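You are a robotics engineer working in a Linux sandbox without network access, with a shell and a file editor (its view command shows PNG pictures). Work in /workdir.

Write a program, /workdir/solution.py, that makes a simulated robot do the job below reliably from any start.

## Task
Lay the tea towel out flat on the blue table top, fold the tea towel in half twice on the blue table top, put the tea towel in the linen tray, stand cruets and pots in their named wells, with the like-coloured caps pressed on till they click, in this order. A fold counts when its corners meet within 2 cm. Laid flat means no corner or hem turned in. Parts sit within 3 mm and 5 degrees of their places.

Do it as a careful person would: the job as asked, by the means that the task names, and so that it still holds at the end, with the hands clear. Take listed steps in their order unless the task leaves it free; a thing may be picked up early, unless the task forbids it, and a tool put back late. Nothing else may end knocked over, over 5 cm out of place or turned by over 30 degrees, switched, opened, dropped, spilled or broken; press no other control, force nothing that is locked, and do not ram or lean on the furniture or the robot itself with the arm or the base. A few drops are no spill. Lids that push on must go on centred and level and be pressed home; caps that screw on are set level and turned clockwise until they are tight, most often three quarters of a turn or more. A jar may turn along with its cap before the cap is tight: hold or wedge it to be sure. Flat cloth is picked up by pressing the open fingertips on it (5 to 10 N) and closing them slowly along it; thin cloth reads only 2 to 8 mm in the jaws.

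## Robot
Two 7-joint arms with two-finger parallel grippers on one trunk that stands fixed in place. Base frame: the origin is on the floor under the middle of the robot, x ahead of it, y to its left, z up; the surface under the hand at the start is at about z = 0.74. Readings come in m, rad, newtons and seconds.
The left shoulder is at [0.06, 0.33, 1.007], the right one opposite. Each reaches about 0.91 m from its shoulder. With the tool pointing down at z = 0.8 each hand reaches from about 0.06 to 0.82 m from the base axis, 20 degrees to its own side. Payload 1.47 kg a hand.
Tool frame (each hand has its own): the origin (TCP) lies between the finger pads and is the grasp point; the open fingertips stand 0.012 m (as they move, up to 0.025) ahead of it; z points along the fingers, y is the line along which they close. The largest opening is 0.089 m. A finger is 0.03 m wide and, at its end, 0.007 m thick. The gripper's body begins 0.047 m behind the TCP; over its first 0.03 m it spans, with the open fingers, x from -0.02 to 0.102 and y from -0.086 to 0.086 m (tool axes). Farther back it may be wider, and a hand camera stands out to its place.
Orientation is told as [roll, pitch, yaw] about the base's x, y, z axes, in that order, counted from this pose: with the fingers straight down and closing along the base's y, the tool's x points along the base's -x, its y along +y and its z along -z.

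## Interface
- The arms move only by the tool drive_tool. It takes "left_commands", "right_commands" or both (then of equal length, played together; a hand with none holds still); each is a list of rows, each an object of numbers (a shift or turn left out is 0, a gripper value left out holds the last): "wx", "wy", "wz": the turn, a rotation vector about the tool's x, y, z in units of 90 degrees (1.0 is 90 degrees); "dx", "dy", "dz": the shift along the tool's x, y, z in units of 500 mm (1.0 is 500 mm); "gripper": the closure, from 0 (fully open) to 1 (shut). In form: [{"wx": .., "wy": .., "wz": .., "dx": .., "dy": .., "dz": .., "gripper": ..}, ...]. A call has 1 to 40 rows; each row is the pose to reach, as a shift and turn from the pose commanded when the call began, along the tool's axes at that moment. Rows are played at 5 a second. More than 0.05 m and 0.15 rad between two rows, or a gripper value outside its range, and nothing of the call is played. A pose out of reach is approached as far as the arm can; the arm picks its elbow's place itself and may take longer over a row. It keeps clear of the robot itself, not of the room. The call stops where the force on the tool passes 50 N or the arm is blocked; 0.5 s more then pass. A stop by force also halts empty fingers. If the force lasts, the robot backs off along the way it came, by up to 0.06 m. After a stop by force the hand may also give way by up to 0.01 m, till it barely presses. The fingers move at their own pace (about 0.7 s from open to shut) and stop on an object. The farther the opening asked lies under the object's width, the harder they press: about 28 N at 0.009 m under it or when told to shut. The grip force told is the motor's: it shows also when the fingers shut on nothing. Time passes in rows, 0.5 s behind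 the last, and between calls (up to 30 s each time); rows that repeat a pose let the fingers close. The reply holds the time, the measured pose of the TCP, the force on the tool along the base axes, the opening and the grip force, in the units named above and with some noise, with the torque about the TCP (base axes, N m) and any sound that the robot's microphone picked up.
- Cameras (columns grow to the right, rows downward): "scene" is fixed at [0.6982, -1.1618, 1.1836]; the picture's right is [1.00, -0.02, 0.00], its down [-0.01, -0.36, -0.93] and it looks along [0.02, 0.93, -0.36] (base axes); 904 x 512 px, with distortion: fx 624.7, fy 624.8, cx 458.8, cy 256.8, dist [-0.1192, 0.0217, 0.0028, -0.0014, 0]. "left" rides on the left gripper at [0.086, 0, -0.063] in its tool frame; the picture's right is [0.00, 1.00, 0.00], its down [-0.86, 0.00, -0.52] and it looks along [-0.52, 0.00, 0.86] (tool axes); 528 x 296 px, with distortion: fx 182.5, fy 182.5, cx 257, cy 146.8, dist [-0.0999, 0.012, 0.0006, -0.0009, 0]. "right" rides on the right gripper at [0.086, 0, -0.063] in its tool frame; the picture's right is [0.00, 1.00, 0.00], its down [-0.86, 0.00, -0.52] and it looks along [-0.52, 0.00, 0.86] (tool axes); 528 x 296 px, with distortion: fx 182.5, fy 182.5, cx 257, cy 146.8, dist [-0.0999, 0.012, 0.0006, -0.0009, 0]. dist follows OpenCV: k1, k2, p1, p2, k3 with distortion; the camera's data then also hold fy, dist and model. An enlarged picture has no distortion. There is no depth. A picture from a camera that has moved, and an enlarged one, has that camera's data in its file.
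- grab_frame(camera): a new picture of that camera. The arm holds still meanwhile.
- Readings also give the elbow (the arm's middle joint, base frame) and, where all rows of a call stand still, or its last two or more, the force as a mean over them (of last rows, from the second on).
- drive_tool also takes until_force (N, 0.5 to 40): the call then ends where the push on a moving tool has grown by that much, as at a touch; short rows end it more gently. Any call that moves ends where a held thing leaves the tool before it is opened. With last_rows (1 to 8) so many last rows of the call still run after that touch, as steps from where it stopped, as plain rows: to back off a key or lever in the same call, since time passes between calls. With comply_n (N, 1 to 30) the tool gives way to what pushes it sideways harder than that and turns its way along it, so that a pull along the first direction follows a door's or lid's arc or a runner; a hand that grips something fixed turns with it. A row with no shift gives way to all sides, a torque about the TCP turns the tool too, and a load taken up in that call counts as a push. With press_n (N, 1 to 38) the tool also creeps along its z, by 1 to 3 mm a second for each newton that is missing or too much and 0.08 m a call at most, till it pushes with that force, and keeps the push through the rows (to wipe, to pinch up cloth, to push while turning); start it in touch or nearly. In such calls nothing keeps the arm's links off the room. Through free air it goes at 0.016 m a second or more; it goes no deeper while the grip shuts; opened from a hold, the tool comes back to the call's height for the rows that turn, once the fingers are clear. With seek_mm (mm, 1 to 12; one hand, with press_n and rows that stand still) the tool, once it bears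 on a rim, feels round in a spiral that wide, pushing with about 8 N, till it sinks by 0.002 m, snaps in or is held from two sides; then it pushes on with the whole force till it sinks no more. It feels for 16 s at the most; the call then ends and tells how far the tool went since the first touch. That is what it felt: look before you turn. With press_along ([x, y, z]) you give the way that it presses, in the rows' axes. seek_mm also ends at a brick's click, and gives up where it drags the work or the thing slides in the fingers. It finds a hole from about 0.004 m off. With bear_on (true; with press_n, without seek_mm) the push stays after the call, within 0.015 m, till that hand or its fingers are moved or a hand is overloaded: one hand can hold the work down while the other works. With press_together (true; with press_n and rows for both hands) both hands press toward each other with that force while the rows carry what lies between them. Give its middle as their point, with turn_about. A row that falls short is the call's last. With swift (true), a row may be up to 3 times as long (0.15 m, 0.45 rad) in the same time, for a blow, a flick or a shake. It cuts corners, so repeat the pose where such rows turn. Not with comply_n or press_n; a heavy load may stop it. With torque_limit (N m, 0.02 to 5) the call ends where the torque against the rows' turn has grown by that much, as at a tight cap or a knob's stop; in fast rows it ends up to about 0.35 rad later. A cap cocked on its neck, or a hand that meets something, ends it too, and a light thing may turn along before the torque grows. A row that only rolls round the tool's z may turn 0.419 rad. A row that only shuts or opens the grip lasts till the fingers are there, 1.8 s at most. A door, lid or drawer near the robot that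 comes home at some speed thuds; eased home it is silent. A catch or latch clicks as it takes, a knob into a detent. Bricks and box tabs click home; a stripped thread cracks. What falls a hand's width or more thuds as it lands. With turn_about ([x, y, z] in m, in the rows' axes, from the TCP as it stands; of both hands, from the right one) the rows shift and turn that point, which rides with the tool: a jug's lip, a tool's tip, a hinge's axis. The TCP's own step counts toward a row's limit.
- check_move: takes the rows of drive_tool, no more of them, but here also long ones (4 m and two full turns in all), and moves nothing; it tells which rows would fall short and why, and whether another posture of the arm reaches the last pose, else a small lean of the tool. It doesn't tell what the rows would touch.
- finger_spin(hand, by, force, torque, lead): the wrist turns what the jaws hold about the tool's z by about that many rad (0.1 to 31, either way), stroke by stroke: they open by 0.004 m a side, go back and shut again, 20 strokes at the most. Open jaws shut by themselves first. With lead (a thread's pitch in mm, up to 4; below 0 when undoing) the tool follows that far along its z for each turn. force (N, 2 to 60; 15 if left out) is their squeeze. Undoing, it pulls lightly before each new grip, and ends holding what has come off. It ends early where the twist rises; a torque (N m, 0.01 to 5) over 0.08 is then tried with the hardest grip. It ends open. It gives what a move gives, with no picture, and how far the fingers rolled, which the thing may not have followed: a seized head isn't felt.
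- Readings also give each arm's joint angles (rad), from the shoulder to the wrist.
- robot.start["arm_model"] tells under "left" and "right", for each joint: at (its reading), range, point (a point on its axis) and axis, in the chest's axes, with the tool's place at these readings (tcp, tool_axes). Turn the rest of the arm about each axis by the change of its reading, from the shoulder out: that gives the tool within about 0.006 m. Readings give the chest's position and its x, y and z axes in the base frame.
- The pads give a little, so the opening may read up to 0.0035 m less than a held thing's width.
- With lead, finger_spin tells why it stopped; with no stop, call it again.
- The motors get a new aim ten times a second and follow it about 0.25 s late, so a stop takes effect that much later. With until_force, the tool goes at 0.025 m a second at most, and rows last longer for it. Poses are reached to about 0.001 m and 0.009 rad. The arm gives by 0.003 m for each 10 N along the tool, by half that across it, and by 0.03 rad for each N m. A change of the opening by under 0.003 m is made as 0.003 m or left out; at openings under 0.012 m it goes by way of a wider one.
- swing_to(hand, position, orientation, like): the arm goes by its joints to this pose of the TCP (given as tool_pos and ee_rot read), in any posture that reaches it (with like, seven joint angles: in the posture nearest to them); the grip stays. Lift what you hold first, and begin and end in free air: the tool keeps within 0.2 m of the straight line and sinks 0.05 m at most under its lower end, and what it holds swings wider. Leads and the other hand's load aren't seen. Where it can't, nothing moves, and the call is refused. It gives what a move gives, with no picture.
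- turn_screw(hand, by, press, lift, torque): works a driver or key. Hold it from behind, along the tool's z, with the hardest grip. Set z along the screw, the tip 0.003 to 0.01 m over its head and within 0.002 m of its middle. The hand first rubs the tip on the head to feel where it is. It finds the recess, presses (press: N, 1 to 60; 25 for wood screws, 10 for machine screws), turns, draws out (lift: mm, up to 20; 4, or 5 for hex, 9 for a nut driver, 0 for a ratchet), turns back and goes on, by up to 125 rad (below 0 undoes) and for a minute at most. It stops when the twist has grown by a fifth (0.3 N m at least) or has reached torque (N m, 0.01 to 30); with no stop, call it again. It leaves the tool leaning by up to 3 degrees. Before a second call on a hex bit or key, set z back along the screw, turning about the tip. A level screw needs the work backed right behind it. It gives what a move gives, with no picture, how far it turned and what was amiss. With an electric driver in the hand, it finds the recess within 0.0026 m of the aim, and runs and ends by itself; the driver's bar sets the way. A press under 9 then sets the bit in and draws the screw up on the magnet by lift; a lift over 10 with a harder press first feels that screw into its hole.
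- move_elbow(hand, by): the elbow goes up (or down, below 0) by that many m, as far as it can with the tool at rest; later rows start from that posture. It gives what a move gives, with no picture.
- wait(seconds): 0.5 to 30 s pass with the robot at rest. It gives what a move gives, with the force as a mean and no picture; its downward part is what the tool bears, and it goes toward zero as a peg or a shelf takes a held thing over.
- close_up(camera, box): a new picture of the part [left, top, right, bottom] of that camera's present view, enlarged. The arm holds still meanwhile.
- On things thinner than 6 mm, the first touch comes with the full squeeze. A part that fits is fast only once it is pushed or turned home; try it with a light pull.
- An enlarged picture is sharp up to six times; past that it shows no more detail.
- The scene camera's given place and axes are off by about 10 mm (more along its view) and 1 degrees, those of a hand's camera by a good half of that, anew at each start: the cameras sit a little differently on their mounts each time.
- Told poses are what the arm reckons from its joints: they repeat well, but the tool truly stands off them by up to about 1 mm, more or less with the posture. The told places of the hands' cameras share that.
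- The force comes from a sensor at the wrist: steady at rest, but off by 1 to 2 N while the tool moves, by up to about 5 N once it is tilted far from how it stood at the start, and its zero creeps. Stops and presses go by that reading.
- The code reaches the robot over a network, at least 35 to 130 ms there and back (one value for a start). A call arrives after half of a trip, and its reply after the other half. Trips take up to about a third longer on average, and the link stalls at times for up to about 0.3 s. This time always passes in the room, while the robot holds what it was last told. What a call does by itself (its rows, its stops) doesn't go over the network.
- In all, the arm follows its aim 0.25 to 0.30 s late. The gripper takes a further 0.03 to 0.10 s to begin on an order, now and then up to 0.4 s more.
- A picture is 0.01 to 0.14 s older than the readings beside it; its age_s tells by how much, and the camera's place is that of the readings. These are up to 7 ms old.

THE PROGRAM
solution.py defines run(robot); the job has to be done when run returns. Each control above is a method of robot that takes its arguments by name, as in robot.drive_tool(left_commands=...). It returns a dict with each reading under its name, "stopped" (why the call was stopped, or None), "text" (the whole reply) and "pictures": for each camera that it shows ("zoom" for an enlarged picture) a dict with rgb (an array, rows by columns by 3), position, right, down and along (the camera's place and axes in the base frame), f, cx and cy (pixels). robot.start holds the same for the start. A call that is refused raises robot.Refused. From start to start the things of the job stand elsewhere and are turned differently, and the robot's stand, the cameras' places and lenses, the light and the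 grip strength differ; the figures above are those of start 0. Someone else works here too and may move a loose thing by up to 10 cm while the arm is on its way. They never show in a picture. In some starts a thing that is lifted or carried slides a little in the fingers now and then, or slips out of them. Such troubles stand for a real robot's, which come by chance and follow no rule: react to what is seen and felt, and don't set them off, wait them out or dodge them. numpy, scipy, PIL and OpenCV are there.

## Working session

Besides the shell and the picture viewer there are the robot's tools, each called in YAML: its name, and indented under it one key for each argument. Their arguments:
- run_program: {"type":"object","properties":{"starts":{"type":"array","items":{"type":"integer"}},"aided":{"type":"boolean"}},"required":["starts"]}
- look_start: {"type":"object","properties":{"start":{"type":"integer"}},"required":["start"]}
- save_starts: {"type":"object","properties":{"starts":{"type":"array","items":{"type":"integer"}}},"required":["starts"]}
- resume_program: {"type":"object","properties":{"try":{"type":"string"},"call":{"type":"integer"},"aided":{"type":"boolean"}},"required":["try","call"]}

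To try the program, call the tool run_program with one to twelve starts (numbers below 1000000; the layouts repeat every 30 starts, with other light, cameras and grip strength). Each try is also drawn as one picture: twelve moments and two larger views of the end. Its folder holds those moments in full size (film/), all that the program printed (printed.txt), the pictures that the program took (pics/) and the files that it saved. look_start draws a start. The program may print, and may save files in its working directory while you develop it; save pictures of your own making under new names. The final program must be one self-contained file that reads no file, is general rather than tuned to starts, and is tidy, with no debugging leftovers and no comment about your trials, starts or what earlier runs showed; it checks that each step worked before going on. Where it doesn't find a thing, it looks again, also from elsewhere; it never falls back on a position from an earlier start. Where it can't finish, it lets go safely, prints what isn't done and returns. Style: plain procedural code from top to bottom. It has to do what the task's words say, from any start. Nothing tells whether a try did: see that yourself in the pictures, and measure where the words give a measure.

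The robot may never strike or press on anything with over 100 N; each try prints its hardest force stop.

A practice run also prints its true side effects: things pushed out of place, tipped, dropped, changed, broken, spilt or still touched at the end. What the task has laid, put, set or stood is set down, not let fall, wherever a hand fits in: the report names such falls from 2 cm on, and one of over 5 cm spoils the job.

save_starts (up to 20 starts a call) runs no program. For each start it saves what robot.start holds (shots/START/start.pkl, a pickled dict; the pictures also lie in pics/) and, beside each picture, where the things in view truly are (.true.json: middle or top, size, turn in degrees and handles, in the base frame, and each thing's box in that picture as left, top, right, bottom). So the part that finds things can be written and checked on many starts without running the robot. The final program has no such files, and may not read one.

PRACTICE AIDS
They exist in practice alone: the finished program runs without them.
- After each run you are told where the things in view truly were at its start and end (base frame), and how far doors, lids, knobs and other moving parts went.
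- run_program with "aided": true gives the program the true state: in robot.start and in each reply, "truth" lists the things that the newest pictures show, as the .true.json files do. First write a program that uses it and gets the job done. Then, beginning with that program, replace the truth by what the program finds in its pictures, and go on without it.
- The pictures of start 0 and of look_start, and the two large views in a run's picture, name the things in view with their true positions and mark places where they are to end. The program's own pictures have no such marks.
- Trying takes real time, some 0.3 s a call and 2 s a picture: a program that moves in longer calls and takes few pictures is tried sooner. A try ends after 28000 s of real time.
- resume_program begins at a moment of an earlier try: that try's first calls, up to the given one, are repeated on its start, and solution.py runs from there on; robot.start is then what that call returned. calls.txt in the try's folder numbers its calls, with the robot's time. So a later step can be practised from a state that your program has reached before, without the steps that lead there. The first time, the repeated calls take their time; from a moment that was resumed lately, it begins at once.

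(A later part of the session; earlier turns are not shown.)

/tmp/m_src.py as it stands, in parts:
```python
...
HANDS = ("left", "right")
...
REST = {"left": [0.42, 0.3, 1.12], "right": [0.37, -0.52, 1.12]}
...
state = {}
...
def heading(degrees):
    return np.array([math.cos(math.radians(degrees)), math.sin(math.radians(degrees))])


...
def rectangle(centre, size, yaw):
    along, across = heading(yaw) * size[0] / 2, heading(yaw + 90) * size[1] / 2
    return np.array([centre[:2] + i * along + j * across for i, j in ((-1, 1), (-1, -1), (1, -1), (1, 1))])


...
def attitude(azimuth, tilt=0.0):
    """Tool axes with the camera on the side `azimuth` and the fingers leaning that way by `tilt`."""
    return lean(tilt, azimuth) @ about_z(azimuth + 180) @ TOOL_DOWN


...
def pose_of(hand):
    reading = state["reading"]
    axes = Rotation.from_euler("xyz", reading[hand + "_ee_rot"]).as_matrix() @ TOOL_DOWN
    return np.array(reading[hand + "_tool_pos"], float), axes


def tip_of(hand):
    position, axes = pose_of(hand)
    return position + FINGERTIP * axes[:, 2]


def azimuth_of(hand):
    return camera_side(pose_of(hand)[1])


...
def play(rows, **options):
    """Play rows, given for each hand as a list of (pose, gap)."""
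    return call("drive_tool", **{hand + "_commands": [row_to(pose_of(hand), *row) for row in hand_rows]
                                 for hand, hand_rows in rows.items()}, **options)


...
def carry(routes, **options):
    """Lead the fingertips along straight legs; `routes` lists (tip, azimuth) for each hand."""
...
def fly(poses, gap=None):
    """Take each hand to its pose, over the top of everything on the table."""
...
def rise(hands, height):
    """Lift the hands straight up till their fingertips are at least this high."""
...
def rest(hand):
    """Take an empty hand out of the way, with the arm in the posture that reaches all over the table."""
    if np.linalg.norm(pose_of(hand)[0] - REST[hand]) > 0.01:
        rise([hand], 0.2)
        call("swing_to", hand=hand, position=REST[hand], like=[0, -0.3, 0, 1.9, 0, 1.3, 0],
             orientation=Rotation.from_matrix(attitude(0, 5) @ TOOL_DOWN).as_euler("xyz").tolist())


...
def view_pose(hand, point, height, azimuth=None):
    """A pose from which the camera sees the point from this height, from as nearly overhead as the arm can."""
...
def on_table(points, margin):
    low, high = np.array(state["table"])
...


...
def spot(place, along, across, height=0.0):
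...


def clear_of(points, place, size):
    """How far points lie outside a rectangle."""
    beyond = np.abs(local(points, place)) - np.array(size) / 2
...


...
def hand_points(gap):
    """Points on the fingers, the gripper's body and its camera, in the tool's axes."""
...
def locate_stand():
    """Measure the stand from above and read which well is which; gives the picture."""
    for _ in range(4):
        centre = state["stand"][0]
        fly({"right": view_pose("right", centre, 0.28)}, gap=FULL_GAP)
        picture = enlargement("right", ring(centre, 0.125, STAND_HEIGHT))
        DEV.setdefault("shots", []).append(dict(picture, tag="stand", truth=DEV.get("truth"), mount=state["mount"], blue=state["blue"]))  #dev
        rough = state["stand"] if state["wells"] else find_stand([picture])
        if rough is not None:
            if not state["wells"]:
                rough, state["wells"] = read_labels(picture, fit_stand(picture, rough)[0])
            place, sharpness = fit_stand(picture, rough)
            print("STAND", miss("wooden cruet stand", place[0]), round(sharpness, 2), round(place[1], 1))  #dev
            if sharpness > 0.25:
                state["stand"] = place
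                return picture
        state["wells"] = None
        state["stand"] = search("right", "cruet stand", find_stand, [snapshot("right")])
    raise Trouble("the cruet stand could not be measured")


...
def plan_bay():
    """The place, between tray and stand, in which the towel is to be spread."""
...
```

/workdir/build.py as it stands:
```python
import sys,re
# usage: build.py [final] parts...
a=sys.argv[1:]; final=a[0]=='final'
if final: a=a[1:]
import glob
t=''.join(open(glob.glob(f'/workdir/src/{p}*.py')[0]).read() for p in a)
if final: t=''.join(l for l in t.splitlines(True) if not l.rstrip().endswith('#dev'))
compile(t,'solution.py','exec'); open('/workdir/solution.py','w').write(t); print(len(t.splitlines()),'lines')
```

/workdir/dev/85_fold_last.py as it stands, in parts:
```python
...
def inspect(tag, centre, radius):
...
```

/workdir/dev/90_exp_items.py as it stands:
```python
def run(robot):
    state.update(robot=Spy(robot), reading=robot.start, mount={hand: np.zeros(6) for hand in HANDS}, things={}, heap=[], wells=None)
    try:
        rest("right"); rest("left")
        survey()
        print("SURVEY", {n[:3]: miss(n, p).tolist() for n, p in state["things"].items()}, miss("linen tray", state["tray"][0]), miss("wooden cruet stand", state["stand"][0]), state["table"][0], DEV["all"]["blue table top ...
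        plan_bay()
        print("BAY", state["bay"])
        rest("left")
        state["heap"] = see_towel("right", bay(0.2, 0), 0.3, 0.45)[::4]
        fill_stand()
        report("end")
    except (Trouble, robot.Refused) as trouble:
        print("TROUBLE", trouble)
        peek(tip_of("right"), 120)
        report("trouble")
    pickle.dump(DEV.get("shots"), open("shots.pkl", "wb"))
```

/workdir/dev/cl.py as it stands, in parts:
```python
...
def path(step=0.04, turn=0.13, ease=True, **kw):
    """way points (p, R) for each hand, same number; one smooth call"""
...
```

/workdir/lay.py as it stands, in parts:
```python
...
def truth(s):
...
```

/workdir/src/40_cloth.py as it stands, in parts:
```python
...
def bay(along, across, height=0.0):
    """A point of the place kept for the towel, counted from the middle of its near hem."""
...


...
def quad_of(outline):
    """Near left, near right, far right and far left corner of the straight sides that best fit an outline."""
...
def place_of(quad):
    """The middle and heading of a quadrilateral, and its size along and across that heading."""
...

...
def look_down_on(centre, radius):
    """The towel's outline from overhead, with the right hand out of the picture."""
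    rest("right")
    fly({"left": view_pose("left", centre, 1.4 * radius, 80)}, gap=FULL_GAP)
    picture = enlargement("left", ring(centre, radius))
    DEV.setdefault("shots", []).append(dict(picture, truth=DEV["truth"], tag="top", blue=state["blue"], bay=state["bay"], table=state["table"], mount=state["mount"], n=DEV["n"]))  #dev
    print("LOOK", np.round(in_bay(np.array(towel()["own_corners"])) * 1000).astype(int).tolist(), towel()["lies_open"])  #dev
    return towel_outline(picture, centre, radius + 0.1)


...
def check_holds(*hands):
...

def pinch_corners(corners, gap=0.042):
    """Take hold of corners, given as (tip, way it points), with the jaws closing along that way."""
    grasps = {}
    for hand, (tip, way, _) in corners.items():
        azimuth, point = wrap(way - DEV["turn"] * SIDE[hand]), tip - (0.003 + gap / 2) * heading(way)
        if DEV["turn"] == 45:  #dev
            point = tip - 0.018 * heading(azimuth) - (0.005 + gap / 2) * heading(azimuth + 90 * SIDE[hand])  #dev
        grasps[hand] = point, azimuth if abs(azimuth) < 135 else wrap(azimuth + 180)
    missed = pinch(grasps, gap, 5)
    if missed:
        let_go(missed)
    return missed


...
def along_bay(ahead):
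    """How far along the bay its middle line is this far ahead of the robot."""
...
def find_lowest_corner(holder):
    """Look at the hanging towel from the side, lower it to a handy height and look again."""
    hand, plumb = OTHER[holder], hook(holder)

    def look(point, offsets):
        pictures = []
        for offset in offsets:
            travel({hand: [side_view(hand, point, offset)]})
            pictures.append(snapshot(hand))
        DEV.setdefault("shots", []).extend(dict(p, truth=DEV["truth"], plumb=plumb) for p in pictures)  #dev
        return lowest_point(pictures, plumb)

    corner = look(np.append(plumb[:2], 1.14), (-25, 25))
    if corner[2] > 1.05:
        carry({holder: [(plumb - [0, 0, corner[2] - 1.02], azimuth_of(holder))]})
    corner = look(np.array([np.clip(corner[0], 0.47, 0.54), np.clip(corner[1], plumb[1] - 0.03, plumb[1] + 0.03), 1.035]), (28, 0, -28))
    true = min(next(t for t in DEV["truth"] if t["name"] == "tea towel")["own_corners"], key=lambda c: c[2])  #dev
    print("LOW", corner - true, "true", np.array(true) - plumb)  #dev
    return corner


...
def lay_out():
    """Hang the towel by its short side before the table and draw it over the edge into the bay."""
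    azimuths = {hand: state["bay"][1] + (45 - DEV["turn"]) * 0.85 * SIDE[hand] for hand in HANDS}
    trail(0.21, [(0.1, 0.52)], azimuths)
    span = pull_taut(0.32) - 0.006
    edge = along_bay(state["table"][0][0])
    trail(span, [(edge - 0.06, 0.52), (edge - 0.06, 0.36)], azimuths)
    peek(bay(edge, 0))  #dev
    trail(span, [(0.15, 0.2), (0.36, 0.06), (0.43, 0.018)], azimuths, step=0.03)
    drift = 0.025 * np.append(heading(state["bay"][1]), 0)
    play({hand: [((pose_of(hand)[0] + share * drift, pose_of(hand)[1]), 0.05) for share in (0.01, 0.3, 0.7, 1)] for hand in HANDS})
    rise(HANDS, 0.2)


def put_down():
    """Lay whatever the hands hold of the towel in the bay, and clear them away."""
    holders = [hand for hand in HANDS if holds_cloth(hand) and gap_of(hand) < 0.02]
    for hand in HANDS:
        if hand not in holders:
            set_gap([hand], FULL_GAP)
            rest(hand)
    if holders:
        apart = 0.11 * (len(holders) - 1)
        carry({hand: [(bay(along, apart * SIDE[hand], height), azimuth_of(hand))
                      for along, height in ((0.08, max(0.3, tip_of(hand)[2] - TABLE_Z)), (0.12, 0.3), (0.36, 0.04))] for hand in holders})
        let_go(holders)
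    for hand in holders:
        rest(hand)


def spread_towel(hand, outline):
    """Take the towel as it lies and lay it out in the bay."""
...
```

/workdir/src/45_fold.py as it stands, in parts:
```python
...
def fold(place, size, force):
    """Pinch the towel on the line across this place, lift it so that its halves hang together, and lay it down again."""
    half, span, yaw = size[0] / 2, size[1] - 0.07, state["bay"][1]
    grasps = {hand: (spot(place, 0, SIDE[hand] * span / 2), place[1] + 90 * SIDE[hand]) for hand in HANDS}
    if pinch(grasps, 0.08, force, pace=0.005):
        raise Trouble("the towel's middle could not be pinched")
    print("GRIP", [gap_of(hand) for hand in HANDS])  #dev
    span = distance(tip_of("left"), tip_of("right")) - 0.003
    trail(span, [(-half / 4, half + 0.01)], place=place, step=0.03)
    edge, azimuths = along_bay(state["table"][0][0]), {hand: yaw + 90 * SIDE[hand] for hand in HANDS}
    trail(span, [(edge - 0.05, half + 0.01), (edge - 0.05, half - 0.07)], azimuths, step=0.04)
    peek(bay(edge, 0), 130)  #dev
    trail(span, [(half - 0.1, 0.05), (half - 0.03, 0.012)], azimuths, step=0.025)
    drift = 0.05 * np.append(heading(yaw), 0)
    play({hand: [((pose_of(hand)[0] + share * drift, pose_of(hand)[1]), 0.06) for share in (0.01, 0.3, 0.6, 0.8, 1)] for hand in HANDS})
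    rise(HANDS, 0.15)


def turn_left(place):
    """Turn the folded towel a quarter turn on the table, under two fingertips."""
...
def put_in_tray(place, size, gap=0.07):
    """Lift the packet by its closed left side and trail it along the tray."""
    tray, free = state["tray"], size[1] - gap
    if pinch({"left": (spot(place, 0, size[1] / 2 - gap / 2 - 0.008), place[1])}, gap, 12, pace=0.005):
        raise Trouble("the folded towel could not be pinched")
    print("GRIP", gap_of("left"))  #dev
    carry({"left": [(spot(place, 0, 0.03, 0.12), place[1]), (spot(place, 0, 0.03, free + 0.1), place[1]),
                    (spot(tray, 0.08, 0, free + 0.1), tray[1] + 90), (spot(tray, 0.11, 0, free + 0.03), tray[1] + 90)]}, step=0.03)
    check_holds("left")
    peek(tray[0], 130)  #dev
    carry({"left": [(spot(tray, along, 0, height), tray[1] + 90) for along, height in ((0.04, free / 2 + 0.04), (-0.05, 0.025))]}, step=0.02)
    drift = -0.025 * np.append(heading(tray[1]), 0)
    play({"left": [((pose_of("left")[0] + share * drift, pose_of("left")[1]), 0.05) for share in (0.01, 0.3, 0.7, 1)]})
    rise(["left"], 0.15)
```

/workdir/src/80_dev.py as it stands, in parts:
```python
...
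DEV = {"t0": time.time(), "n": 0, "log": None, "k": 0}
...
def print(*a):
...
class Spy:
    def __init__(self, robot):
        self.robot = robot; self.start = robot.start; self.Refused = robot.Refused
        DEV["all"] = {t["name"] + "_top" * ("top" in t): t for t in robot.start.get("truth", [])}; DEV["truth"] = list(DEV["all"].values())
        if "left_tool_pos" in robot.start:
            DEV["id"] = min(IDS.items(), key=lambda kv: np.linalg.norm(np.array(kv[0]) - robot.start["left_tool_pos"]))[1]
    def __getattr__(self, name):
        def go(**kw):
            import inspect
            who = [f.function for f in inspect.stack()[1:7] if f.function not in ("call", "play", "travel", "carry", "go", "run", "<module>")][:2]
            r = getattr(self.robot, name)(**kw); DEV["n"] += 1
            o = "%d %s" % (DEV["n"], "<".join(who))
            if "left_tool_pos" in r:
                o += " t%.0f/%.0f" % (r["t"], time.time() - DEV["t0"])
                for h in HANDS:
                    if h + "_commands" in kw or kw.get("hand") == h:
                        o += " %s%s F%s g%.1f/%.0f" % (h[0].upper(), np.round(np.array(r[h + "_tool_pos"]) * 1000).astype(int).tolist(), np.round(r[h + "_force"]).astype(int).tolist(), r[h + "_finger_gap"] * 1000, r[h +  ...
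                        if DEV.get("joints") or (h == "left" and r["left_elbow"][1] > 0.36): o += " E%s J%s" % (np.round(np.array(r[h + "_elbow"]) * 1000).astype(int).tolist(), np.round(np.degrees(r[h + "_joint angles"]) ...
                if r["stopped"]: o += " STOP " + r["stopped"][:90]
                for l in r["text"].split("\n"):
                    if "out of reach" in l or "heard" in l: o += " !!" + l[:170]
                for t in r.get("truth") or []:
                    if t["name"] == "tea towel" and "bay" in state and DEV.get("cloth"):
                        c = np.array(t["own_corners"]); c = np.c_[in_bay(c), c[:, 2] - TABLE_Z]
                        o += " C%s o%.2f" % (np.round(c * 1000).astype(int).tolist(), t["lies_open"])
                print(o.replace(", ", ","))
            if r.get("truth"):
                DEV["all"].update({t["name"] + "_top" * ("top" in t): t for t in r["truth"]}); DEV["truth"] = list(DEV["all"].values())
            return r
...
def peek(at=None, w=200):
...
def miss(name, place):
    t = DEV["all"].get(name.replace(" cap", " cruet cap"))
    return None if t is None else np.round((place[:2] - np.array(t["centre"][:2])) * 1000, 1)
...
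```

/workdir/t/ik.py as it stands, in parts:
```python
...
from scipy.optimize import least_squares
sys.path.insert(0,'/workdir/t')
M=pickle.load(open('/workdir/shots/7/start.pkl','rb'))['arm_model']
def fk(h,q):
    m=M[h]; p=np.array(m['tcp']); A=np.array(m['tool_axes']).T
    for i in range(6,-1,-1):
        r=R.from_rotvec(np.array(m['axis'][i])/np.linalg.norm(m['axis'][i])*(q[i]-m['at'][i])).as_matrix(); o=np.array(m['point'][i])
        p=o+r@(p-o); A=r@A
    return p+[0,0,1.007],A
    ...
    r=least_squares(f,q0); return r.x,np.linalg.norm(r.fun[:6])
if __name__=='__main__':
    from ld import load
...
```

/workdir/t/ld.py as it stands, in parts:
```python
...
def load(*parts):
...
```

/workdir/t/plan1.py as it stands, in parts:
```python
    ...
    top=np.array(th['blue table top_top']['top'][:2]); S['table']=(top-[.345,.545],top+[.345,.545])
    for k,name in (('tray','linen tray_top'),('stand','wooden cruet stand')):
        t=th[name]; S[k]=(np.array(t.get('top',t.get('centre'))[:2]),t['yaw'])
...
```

```bash
cd /workdir && cat > t/kin.py <<'E'
# kinematic dry run of the cloth pipeline: DLS arm, stubbed vision
import sys; sys.path.insert(0,'/workdir/t')
import os; os.environ['OMP_NUM_THREADS']='1'; os.environ['OPENBLAS_NUM_THREADS']='1'
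from ld import *
import ik as IK, inspect, time
from scipy.spatial.transform import Rotation as R
M=IK.M; D=np.diag([-1.,1,-1])
PRE={h:(np.array(M[h]['point'],float),np.array(M[h]['axis'],float)/np.linalg.norm(M[h]['axis'],axis=1,keepdims=True),np.array(M[h]['tcp']),np.array(M[h]['tool_axes']).T,np.array(M[h]['at']),np.array(M[h]['range'])) for h in ('left','right')}
def fkj(h,q):
    P0,A0,p,T,at,_=PRE[h]; rs=R.from_rotvec(A0*(q-at)[:,None]).as_matrix(); Q=np.eye(3); t=np.zeros(3); P=np.zeros((7,3)); A=np.zeros((7,3))
    for i in range(7):
        P[i]=Q@P0[i]+t; A[i]=Q@A0[i]; t=t+Q@(P0[i]-rs[i]@P0[i]); Q=Q@rs[i]
    p=Q@p+t
    return p+[0,0,1.007],Q@T,np.vstack([np.cross(A,p-P).T,A.T]),P+[0,0,1.007]
def solve(h,q,t,n=4):
    rg=PRE[h][5]
    for it in range(n):
        p,T,J,_=fkj(h,q); e=np.r_[t[0]-p,R.from_matrix(t[1]@T.T).as_rotvec()]
        if np.abs(e).max()<2e-4: break
        dq=J.T@np.linalg.solve(J@J.T+1e-4*np.eye(6),e); q=np.clip(q+dq*min(1,0.3/np.abs(dq).max()),rg[:,0],rg[:,1])
    p,T,J,P=fkj(h,q)
    return q,np.linalg.norm(t[0]-p),R.from_matrix(t[1]@T.T).magnitude(),P
class Fake:
    class Refused(Exception): pass
    def __init__(s,m):
        s.m=m; s.r=dict(t=0,stopped=None); s.q={}; s.notes={}
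        for h in m.HANDS:
            s.r[h+'_finger_gap']=.089; s.r[h+'_grip_force']=20
            s.swing_to(h,m.REST[h],R.from_matrix(m.attitude(0,5)@D).as_euler('xyz'),[0,-.3,0,1.9,0,1.3,0])
    def P(s,h): return np.array(s.r[h+'_tool_pos']),R.from_euler('xyz',s.r[h+'_ee_rot']).as_matrix()@D
    def put(s,h,p,T): s.r[h+'_tool_pos']=list(p); s.r[h+'_ee_rot']=list(R.from_matrix(T@D).as_euler('xyz'))
    def swing_to(s,hand,position,orientation,like):
        s.r[hand+'_tool_pos']=position; s.r[hand+'_ee_rot']=orientation; s.q[hand]=solve(hand,np.array(like,float),s.P(hand),60)[0]; s.r['t']+=2; return dict(s.r)
    def wait(s,seconds): return dict(s.r)
    def note(s,what,v):
        who=[f.function+(':%d'%f.lineno if f.function in s.lines else '') for f in inspect.stack(0)[2:10] if f.function not in ('call','play','travel','carry','trail','<module>','go')][:2]
        k=what+' '+'<'.join(who); s.notes[k]=max(s.notes.get(k,-9e9),round(v))
    lines=()
    def drive_tool(s,**k):
        m=s.m; hs=[h for h in m.HANDS if h+'_commands' in k]; o={h:s.P(h) for h in hs}
        n=len(k[hs[0]+'_commands']); assert 1<=n<=40 and all(len(k[h+'_commands'])==n for h in hs)
        for i in range(n):
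            for h in hs:
                w=k[h+'_commands'][i]; p0,R0=o[h]; p,T=s.P(h)
                q=p0+R0@[w.get(a,0)*.5 for a in('dx','dy','dz')]; Q=R0@R.from_rotvec([w.get(a,0)*np.pi/2 for a in('wx','wy','wz')]).as_matrix()
                assert np.linalg.norm(q-p)<=.05 and R.from_matrix(T.T@Q).magnitude()<=.15,(np.linalg.norm(q-p),R.from_matrix(T.T@Q).magnitude())
                if 'gripper' in w: s.r[h+'_finger_gap']=max(.002,.089*(1-w['gripper']))
                s.put(h,q,Q); s.q[h],e,a,P=solve(h,s.q[h],(q,Q),8)
                if e>.004 or a>.04: s.note(h[0]+' short'+str([j+1 for j in range(7) if min(abs(s.q[h][j]-PRE[h][5][j]))<.01]),e*1000+a*100)
                if s.q[h][5]<0: s.note(h[0]+' J6neg',-np.degrees(s.q[h][5]))
                if h=='left' and P[3][1]>m.state['table'][1][1]-.09: s.note('elbow-wall',1000*(P[3][1]-m.state['table'][1][1]+.09))
            pts={h:s.P(h)[0]+m.hand_points(s.r[h+'_finger_gap'])@s.P(h)[1].T for h in m.HANDS}
            d=np.linalg.norm(pts['left'][:,None]-pts['right'],axis=-1).min()
            if d<.02: s.note('hands',20-1000*d)
            for h in hs:
                b=pts[h][-37:]
                low=b[m.on_table(b,-.01)][:,2].min(initial=9)-.74
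                if low<.008: s.note(h[0]+' body-table',8-1000*low)
                for kind,size,hh in (('tray',m.TRAY_SIZE,.05),('stand',m.STAND_SIZE,.024)):
                    c=m.clear_of(pts[h],m.state[kind],size); g=np.maximum(c if kind=='stand' else np.abs(c+.006)-.006,pts[h][:,2]-.74-hh).min()
                    if g<.004: s.note(h[0]+' '+kind,4-1000*g)
        s.r['t']+=.5+.2*n
        return dict(s.r)
def setup(s,parts=(10,20,30,35,40,45,50)):
    m=load(*parts); S=m.state; m.print=lambda *a:0; m.peek=lambda *a:0; th=truth(s)
    top=np.array(th['blue table top_top']['top'][:2]); S['table']=(top-[.345,.545],top+[.345,.545])
    for k,name in (('tray','linen tray_top'),('stand','wooden cruet stand')):
        t=th[name]; S[k]=(np.array(t.get('top',t.get('centre'))[:2]),t['yaw'])
    S['things']={name:np.array(th[name.replace(' cap',' cruet cap')]['centre'][:2]) for name in m.SHAPE}; S['heap']=[]
    m.plan_bay(); f=Fake(m); S.update(robot=f,reading=dict(f.r)); return m,S,f,th
def poly(c): return np.concatenate([np.linspace(a,b,150,endpoint=False) for a,b in zip(c,np.roll(c,-1,0))])
if __name__=='__main__':
  for s in map(int,sys.argv[2:]):
    m,S,f,th=setup(s); m.DEV.update(turn=int(sys.argv[1]),gap=.04,truth=[dict(name='tea towel',own_corners=np.zeros((4,3)),lies_open=0)],n=0); S['blue']=0
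    m.towel=lambda:m.DEV['truth'][0]; m.enlargement=lambda *a:{}; m.snapshot=lambda *a:{}
    heap=poly(np.array(th['tea towel']['corners'])[:,:2]); B=lambda L:poly(np.array([m.bay(*p)[:2] for p in L]))
    W=lambda x,k:B([(x,.111),(x+k*.074,0),(x,-.111),(x+k*.15,-.211),(x+k*.15,.211)])
    rect=lambda a,b,w:B([(a,w/2),(a,-w/2),(b,-w/2),(b,w/2)])
    Q=[heap,W(.14,1),W(m.along_bay(.56),-1),rect(.02,.497,.317),rect(.02,.258,.317),None,rect(.02,.18,.238)]
    m.towel_outline=lambda *a:Q.pop(0)
    m.lowest_point=lambda P,p: m.tip_of('left' if p[1]>0 else 'right')+[0.03,0.02,-0.53]
    pt=m.pull_taut; m.pull_taut=lambda l:pt(l-.055)
    try:
        m.spread_towel('right',heap)
        o=m.look_down_on(m.bay(.24,0),.33); m.fold(*m.place_of(m.quad_of(o)),8)
        o=m.look_down_on(m.bay(.14,0),.26); c=m.turn_left(m.place_of(m.quad_of(o))[0]); Q[0]=poly(m.rectangle(c,(.317,.238),S['bay'][1]))
        o=m.look_down_on(c,.26); m.fold(*m.place_of(m.quad_of(o)),10)
        o=m.look_down_on(m.bay(.1,0),.22); m.put_in_tray(*m.place_of(m.quad_of(o)))
    except m.Trouble as e: print('TROUBLE',e)
    print(s,np.round(S['bay'][0]*100),S['bay'][1],'front %.2f'%S['table'][0][0],'t%.0f'%f.r['t'],f.notes,flush=True)
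E
(python3 t/kin.py 90 $(seq 0 2 29) > /tmp/a.txt 2>&1 &  python3 t/kin.py 90 $(seq 1 2 29) > /tmp/b.txt 2>&1; wait); sort -n /tmp/a.txt /tmp/b.txt | cut -c1-520
```

```text
                 ~~^^^^^^^^^^^^^^^^^^^^^^
             ~~~~~^^^
    m,S,f,th=setup(s); m.DEV.update(turn=int(sys.argv[1]),gap=.04,truth=[dict(name='tea towel',own_corners=np.zeros((4,3)),lies_open=0)],n=0); S['blue']=0
    top=np.array(th['blue table top_top']['top'][:2]); S['table']=(top-[.345,.545],top+[.345,.545])
  File "/workdir/t/kin.py", line 66, in setup
  File "/workdir/t/kin.py", line 74, in <module>
0 [42. -4.] 4 front 0.39 t198 {'elbow-wall put_in_tray': 17, 'elbow-wall rise<put_in_tray': 4}
KeyError: 'blue table top_top'
Traceback (most recent call last):
1 [41.  9.] 0 front 0.39 t228 {'l short[1, 7] put_in_tray': 23, 'l short[1] put_in_tray': 24}
2 [36.  0.] 0 front 0.34 t227 {'elbow-wall put_in_tray': 50}
3 [41. -2.] 0 front 0.39 t199 {}
4 [36.  0.] 0 front 0.34 t226 {}
5 [31. -5.] 0 front 0.23 t202 {'elbow-wall put_in_tray': 18, 'elbow-wall rise<put_in_tray': 6}
6 [31.  6.] 0 front 0.29 t228 {'l short[7] put_in_tray': 19}
7 [46.  0.] 0 front 0.44 t200 {}
8 [31. 10.] 0 front 0.29 t201 {'elbow-wall put_in_tray': 72, 'elbow-wall rise<put_in_tray': 45}
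9 [ 41. -10.] 0 front 0.39 t226 {'l short[7] put_in_tray': 27}
10 [41. -6.] 0 front 0.39 t199 {}
11 [41. -1.] 0 front 0.39 t227 {'elbow-wall put_in_tray': 6}
12 [ 36. -17.] 0 front 0.34 t200 {'elbow-wall put_in_tray': 9, 'elbow-wall rise<put_in_tray': 2}
13 [41.  1.] 0 front 0.39 t227 {'elbow-wall put_in_tray': 104, 'elbow-wall rise<put_in_tray': 45}
14 [36.  3.] 0 front 0.34 t202 {}
15 [ 36. -14.] 0 front 0.34 t200 {'elbow-wall put_in_tray': 54, 'elbow-wall rise<put_in_tray': 52}
16 [36. -6.] 0 front 0.34 t200 {'elbow-wall put_in_tray': 63, 'elbow-wall rise<put_in_tray': 8}
17 [41. -8.] 0 front 0.39 t199 {'elbow-wall put_in_tray': 9}
18 [ 31. -13.] 0 front 0.29 t200 {}
19 [ 31. -12.] 0 front 0.29 t227 {}
20 [31. -3.] 0 front 0.23 t229 {'l short[7] put_in_tray': 18}
21 [31.  8.] 0 front 0.29 t202 {'elbow-wall put_in_tray': 61}
22 [36.  4.] 0 front 0.34 t228 {}
23 [36. -4.] 0 front 0.34 t227 {'l short[7] put_in_tray': 12}
25 [33.  0.] 8 front 0.29 t199 {}
27 [ 41. -10.] 0 front 0.39 t226 {'l short[7] put_in_tray': 38}
29 [ 40. -15.] 16 front 0.34 t198 {'r stand pinch<fold': 0, 'l tray turn_left': 7, 'l short[7] fold': 5}
```

```bash
cd /workdir && python3 - <<'E'
s=open('src/40_cloth.py').read()
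s=s.replace('''    rest("right")
    fly({"left": view_pose("left", centre, 1.4''','''    for hand in HANDS:
        rest(hand)
    fly({"left": view_pose("left", centre, 1.4''')
open('src/40_cloth.py','w').write(s)
s=open('src/45_fold.py').read()
s=s.replace('''    tray, free = state["tray"], size[1] - gap
''','''    tray, free = state["tray"], size[1] - gap
    rest("left")
''')
open('src/45_fold.py','w').write(s)
s=open('t/kin.py').read()
s=s.replace("    top=np.array(th['blue table top_top']['top'][:2]);","    top=np.array(th.get('blue table top_top',{'top':[.68,.05]})['top'][:2]);")
open('t/kin.py','w').write(s)
E
(python3 t/kin.py 90 $(seq 0 2 29) > /tmp/a.txt 2>&1 &  python3 t/kin.py 45 $(seq 1 2 29) > /tmp/b.txt 2>&1; wait); sort -n /tmp/a.txt /tmp/b.txt | cut -c1-520
```

```text
0 [42. -4.] 4 front 0.39 t214 {}
1 [41.  9.] 0 front 0.39 t245 {}
2 [36.  0.] 0 front 0.34 t242 {}
3 [41. -2.] 0 front 0.39 t216 {}
4 [36.  0.] 0 front 0.34 t241 {'l short[7] put_in_tray': 10}
5 [31. -5.] 0 front 0.23 t219 {}
6 [31.  6.] 0 front 0.29 t243 {'l short[7] put_in_tray': 10}
7 [46.  0.] 0 front 0.44 t217 {}
8 [31. 10.] 0 front 0.29 t216 {}
9 [ 41. -10.] 0 front 0.39 t244 {'l tray lay_out<spread_towel': 7, 'l short[7] put_in_tray': 23}
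10 [41. -6.] 0 front 0.39 t215 {}
11 [41. -1.] 0 front 0.39 t244 {}
12 [ 36. -17.] 0 front 0.34 t216 {}
13 [41.  1.] 0 front 0.39 t244 {'l short[7] put_in_tray': 18}
14 [36.  3.] 0 front 0.34 t217 {}
15 [ 36. -14.] 0 front 0.34 t218 {}
16 [36. -6.] 0 front 0.34 t216 {}
17 [41. -8.] 0 front 0.39 t217 {}
18 [ 31. -13.] 0 front 0.29 t216 {}
19 [ 31. -12.] 0 front 0.29 t244 {'l short[7] put_in_tray': 16}
20 [31. -3.] 0 front 0.23 t245 {}
21 [31.  8.] 0 front 0.29 t219 {}
22 [36.  4.] 0 front 0.34 t243 {'l short[7] put_in_tray': 7}
23 [36. -4.] 0 front 0.34 t244 {'l short[7] put_in_tray': 6}
24 [36. -6.] 0 front 0.34 t242 {'l short[7] put_in_tray': 21}
25 [33.  0.] 8 front 0.29 t217 {}
26 [31. -6.] 0 front 0.29 t242 {'l short[7] put_in_tray': 5}
27 [ 41. -10.] 0 front 0.39 t244 {'l tray lay_out<spread_towel': 2, 'l short[7] put_in_tray': 34}
28 [31. -2.] 0 front 0.29 t243 {'l short[7] put_in_tray': 11}
29 [ 40. -15.] 16 front 0.34 t218 {'r stand pinch<fold': 0, 'l tray turn_left': 7, 'l short[7] fold': 7}
```

```bash
cd /workdir && python3 - <<'E'
s=open('src/45_fold.py').read()
a=s.index('    carry({"left": [(spot(place, 0, 0.03, 0.12)')
s=s[:a]+'''    carry({"left": [(spot(place, 0, 0.03, 0.12), place[1]), (spot(place, 0, 0.03, free + 0.1), place[1]),
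                    (spot(tray, -0.08, 0, free + 0.1), tray[1] - 90), (spot(tray, -0.11, 0, free + 0.03), tray[1] - 90)]}, step=0.03)
    check_holds("left")
    peek(tray[0], 130)  #dev
    carry({"left": [(spot(tray, along, 0, height), tray[1] - 90) for along, height in ((-0.04, free / 2 + 0.04), (0.05, 0.025))]}, step=0.02)
    open_ahead(["left"], 0.025 * heading(tray[1]), 0.05)
'''
s=s.replace('''    drift = 0.05 * np.append(heading(yaw), 0)
    play({hand: [((pose_of(hand)[0] + share * drift, pose_of(hand)[1]), 0.06) for share in (0.01, 0.3, 0.6, 0.8, 1)] for hand in HANDS})
    rise(HANDS, 0.15)
''','''    open_ahead(HANDS, 0.05 * heading(yaw), 0.06)
''')
open('src/45_fold.py','w').write(s)
s=open('src/40_cloth.py').read()
s=s.replace('''    drift = 0.025 * np.append(heading(state["bay"][1]), 0)
    play({hand: [((pose_of(hand)[0] + share * drift, pose_of(hand)[1]), 0.05) for share in (0.01, 0.3, 0.7, 1)] for hand in HANDS})
    rise(HANDS, 0.2)
''','''    open_ahead(HANDS, 0.025 * heading(state["bay"][1]), 0.05)
''')
s=s.replace('''def pinch_corners''','''def open_ahead(hands, drift, gap):
    """Let go while drifting on, so that the finger on the cloth's side does not push it back."""
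    play({hand: [((pose_of(hand)[0] + share * np.append(drift, 0), pose_of(hand)[1]), gap) for share in (0.01, 0.3, 0.6, 0.8, 1)]
          for hand in hands})
    rise(hands, 0.2)


def pinch_corners''')
open('src/40_cloth.py','w').write(s)
E
(python3 t/kin.py 90 $(seq 0 2 29) > /tmp/a.txt 2>&1 &  python3 t/kin.py 90 $(seq 1 2 29) > /tmp/b.txt 2>&1; wait); sort -n /tmp/a.txt /tmp/b.txt | grep -v '{}' | cut -c1-520; python3 build.py 10 20 30 35 40 45 50 80 90
```

```text
7 [46.  0.] 0 front 0.44 t239 {'l short[] put_in_tray': 16}
10 [41. -6.] 0 front 0.39 t239 {'l short[7] put_in_tray': 13}
15 [ 36. -14.] 0 front 0.34 t240 {'elbow-wall put_in_tray': 9}
17 [41. -8.] 0 front 0.39 t239 {'l short[7] put_in_tray': 6}
18 [ 31. -13.] 0 front 0.29 t240 {'l short[7] put_in_tray': 27}
25 [33.  0.] 8 front 0.29 t239 {'l short[7] put_in_tray': 5}
29 [ 40. -15.] 16 front 0.34 t239 {'r stand pinch<fold': 0, 'l tray turn_left': 7, 'l short[7] fold': 7}
1546 lines
```

```bash
cd /workdir && cat > t/kin2.py <<'E'
from kin import *
for s in (18,10,7,9,27):
    m,S,f,th=setup(s); m.DEV.update(truth=[],n=0); print(s,S['tray'])
    dt=f.drive_tool
    def d(**k):
        r=dt(**k); print('  ',np.round(np.array(r['left_tool_pos'])*100),round(m.azimuth_of('left')),np.round(np.degrees(f.q['left']))); return r
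    f.drive_tool=d
    m.put_in_tray((m.bay(.1,0)[:2],0),(.16,.238)); print(f.notes)
E
python3 t/kin2.py
```

```text
18 (array([0.5, 0.2]), -177.0)
   [41. -5. 82.] 0 [ 20.  24.  29. 116. -17.  44.  59.]
   [41. -5. 77.] 0 [ 22.  30.  26. 116. -21.  38.  62.]
   [41. -5. 77.] 0 [ 22.  30.  26. 116. -21.  38.  62.]
   [41. -5. 77.] 0 [ 22.  29.  27. 116. -21.  39.  62.]
   [ 50.  11. 103.] 0 [ -6.   3.  33. 103.  -2.  74. -43.]
   [ 55.  23. 103.] -71 [ -6.   4.  18. 102.  -1.  75. 115.]
   [58. 24. 96.] 102 [ -6.  12.  17. 103.  -4.  65. 105.]
   [54. 24. 91.] 93 [-18.   7.  29. 118.  -4.  55. -20.]
   [45. 24. 82.] -34 [ -9.   2.  23. 143.  -1.  35. 108.]
   [42. 24. 79.] 93 [ -9.   3.  23. 148.  -2.  29. 109.]
   [40. 23. 79.] 93 [ -8.  -2.  24. 153.   1.  28. 108.]
   [40. 23. 96.] 93 [ -7. -24.  20. 139.   9.  64. 101.]
{'l short[7] d<put_in_tray': 27}
10 (array([0.6, 0.3]), -162.0)
   [51.  2. 82.] 0 [ 16.  27.  20. 109. -13.  46.  44.]
   [51.  2. 77.] 0 [ 18.  33.  19. 109. -15.  40.  45.]
   [51.  2. 77.] 0 [ 18.  33.  19. 109. -15.  40.  45.]
   [51.  2. 77.] 0 [ 17.  32.  19. 109. -15.  41.  45.]
   [ 62.  19. 103.] 0 [ -4.  21.  23.  80.  -8.  80. -36.]
   [ 69.  33. 103.] -56 [ 10.  33. -16.  63.   9.  85. 105.]
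   [72. 34. 96.] 109 [  8.  40. -15.  63.  10.  78. 102.]
   [66. 32. 90.] 108 [ -23.   32.   31.   88.  -18.   64. -151.]
   [59. 30. 82.] -163 [ 16.  23. -13. 114.   7.  44. 106.]
   [56. 29. 79.] 108 [ 17.  22. -13. 120.   8.  38. 107.]
   [54. 28. 79.] 108 [ 18.  19. -13. 125.   7.  36. 109.]
   [54. 28. 96.] 108 [ 20.   3. -15. 114.   1.  63. 113.]
{'l short[7] d<put_in_tray': 13}
7 (array([0.7, 0.4]), -174.0)
   [56.  8. 82.] 0 [ 13.  29.  16. 106. -10.  47.  34.]
   [56.  8. 77.] 0 [ 14.  34.  14. 106. -12.  41.  35.]
   [56.  8. 77.] 0 [ 14.  34.  14. 106. -12.  41.  35.]
   [56.  8. 77.] 0 [ 14.  33.  14. 106. -12.  42.  35.]
   [ 69.  27. 103.] 0 [ -4.  37.  19.  55. -13.  90. -57.]
   [ 76.  41. 103.] -68 [-0. 36. -9. 61.  5. 68. 97.]
   [80. 42. 96.] 105 [-3. 43. -7. 62.  6. 56. 86.]
   [76. 42. 91.] 96 [ -8.  63.  11.  29. -16.  90. -38.]
   [68. 41. 83.] -35 [-4. 39. -4. 85.  3. 56. 87.]
   [65. 41. 79.] 96 [-4. 35. -4. 98.  3. 47. 86.]
   [62. 40. 79.] 96 [ -4.  31.  -4. 105.   3.  44.  86.]
   [62. 40. 96.] 96 [-3. 19. -5. 94.  2. 68. 87.]
{'l short[] d<put_in_tray': 16}
9 (array([0.7, 0.3]), 167.0)
   [51. -2. 82.] 0 [ 19.  32.  22. 102. -15.  49.  48.]
   [51. -2. 77.] 0 [ 20.  37.  20. 103. -17.  43.  49.]
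   [51. -2. 77.] 0 [ 20.  37.  20. 103. -17.  43.  49.]
   [51. -2. 77.] 0 [ 20.  36.  20. 103. -17.  44.  49.]
   [76. 23. 96.] 0 [ 5. 41.  5. 63. -4. 64. 86.]
   [61. 27. 79.] 77 [  2.  30.   5. 108.  -3.  43.  86.]
   [59. 27. 79.] 77 [  2.  26.   5. 114.  -3.  40.  85.]
   [59. 27. 96.] 77 [  1.  12.   6. 103.  -1.  65.  84.]
{}
27 (array([0.6, 0.2]), 178.0)
   [51. -2. 82.] 0 [ 19.  32.  22. 102. -15.  49.  48.]
   [51. -2. 77.] 0 [ 20.  37.  20. 103. -17.  43.  49.]
   [51. -2. 77.] 0 [ 20.  37.  20. 103. -17.  43.  49.]
   [51. -2. 77.] 0 [ 20.  36.  20. 103. -17.  44.  49.]
   [75. 24. 96.] 0 [ 6. 41.  3. 61. -2. 70. 96.]
   [59. 25. 79.] 88 [  6.  27.   3. 113.  -2.  41.  99.]
   [57. 25. 79.] 88 [  6.  23.   4. 119.  -2.  39.  99.]
   [57. 25. 96.] 88 [  5.   8.   4. 107.  -1.  64.  98.]
{}
```

```bash
cd /workdir && sed -i "s/\[:2\]),t\['yaw'\])$/[:2]),m.wrap(t['yaw'],180))/" t/kin.py && (python3 t/kin.py 90 7 10 15 18 > /tmp/a.txt 2>&1 &  python3 t/kin.py 90 17 25 8 13 > /tmp/b.txt 2>&1; wait); sort -n /tmp/a.txt /tmp/b.txt | cut -c1-320
```

```text
7 [46.  0.] 0 front 0.44 t212 {}
8 [31. 10.] 0 front 0.29 t213 {}
10 [41. -6.] 0 front 0.39 t211 {}
13 [41.  1.] 0 front 0.39 t212 {}
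15 [ 36. -14.] 0 front 0.34 t213 {}
17 [41. -8.] 0 front 0.39 t212 {}
18 [ 31. -13.] 0 front 0.29 t213 {}
25 [33.  0.] 8 front 0.29 t212 {}
```

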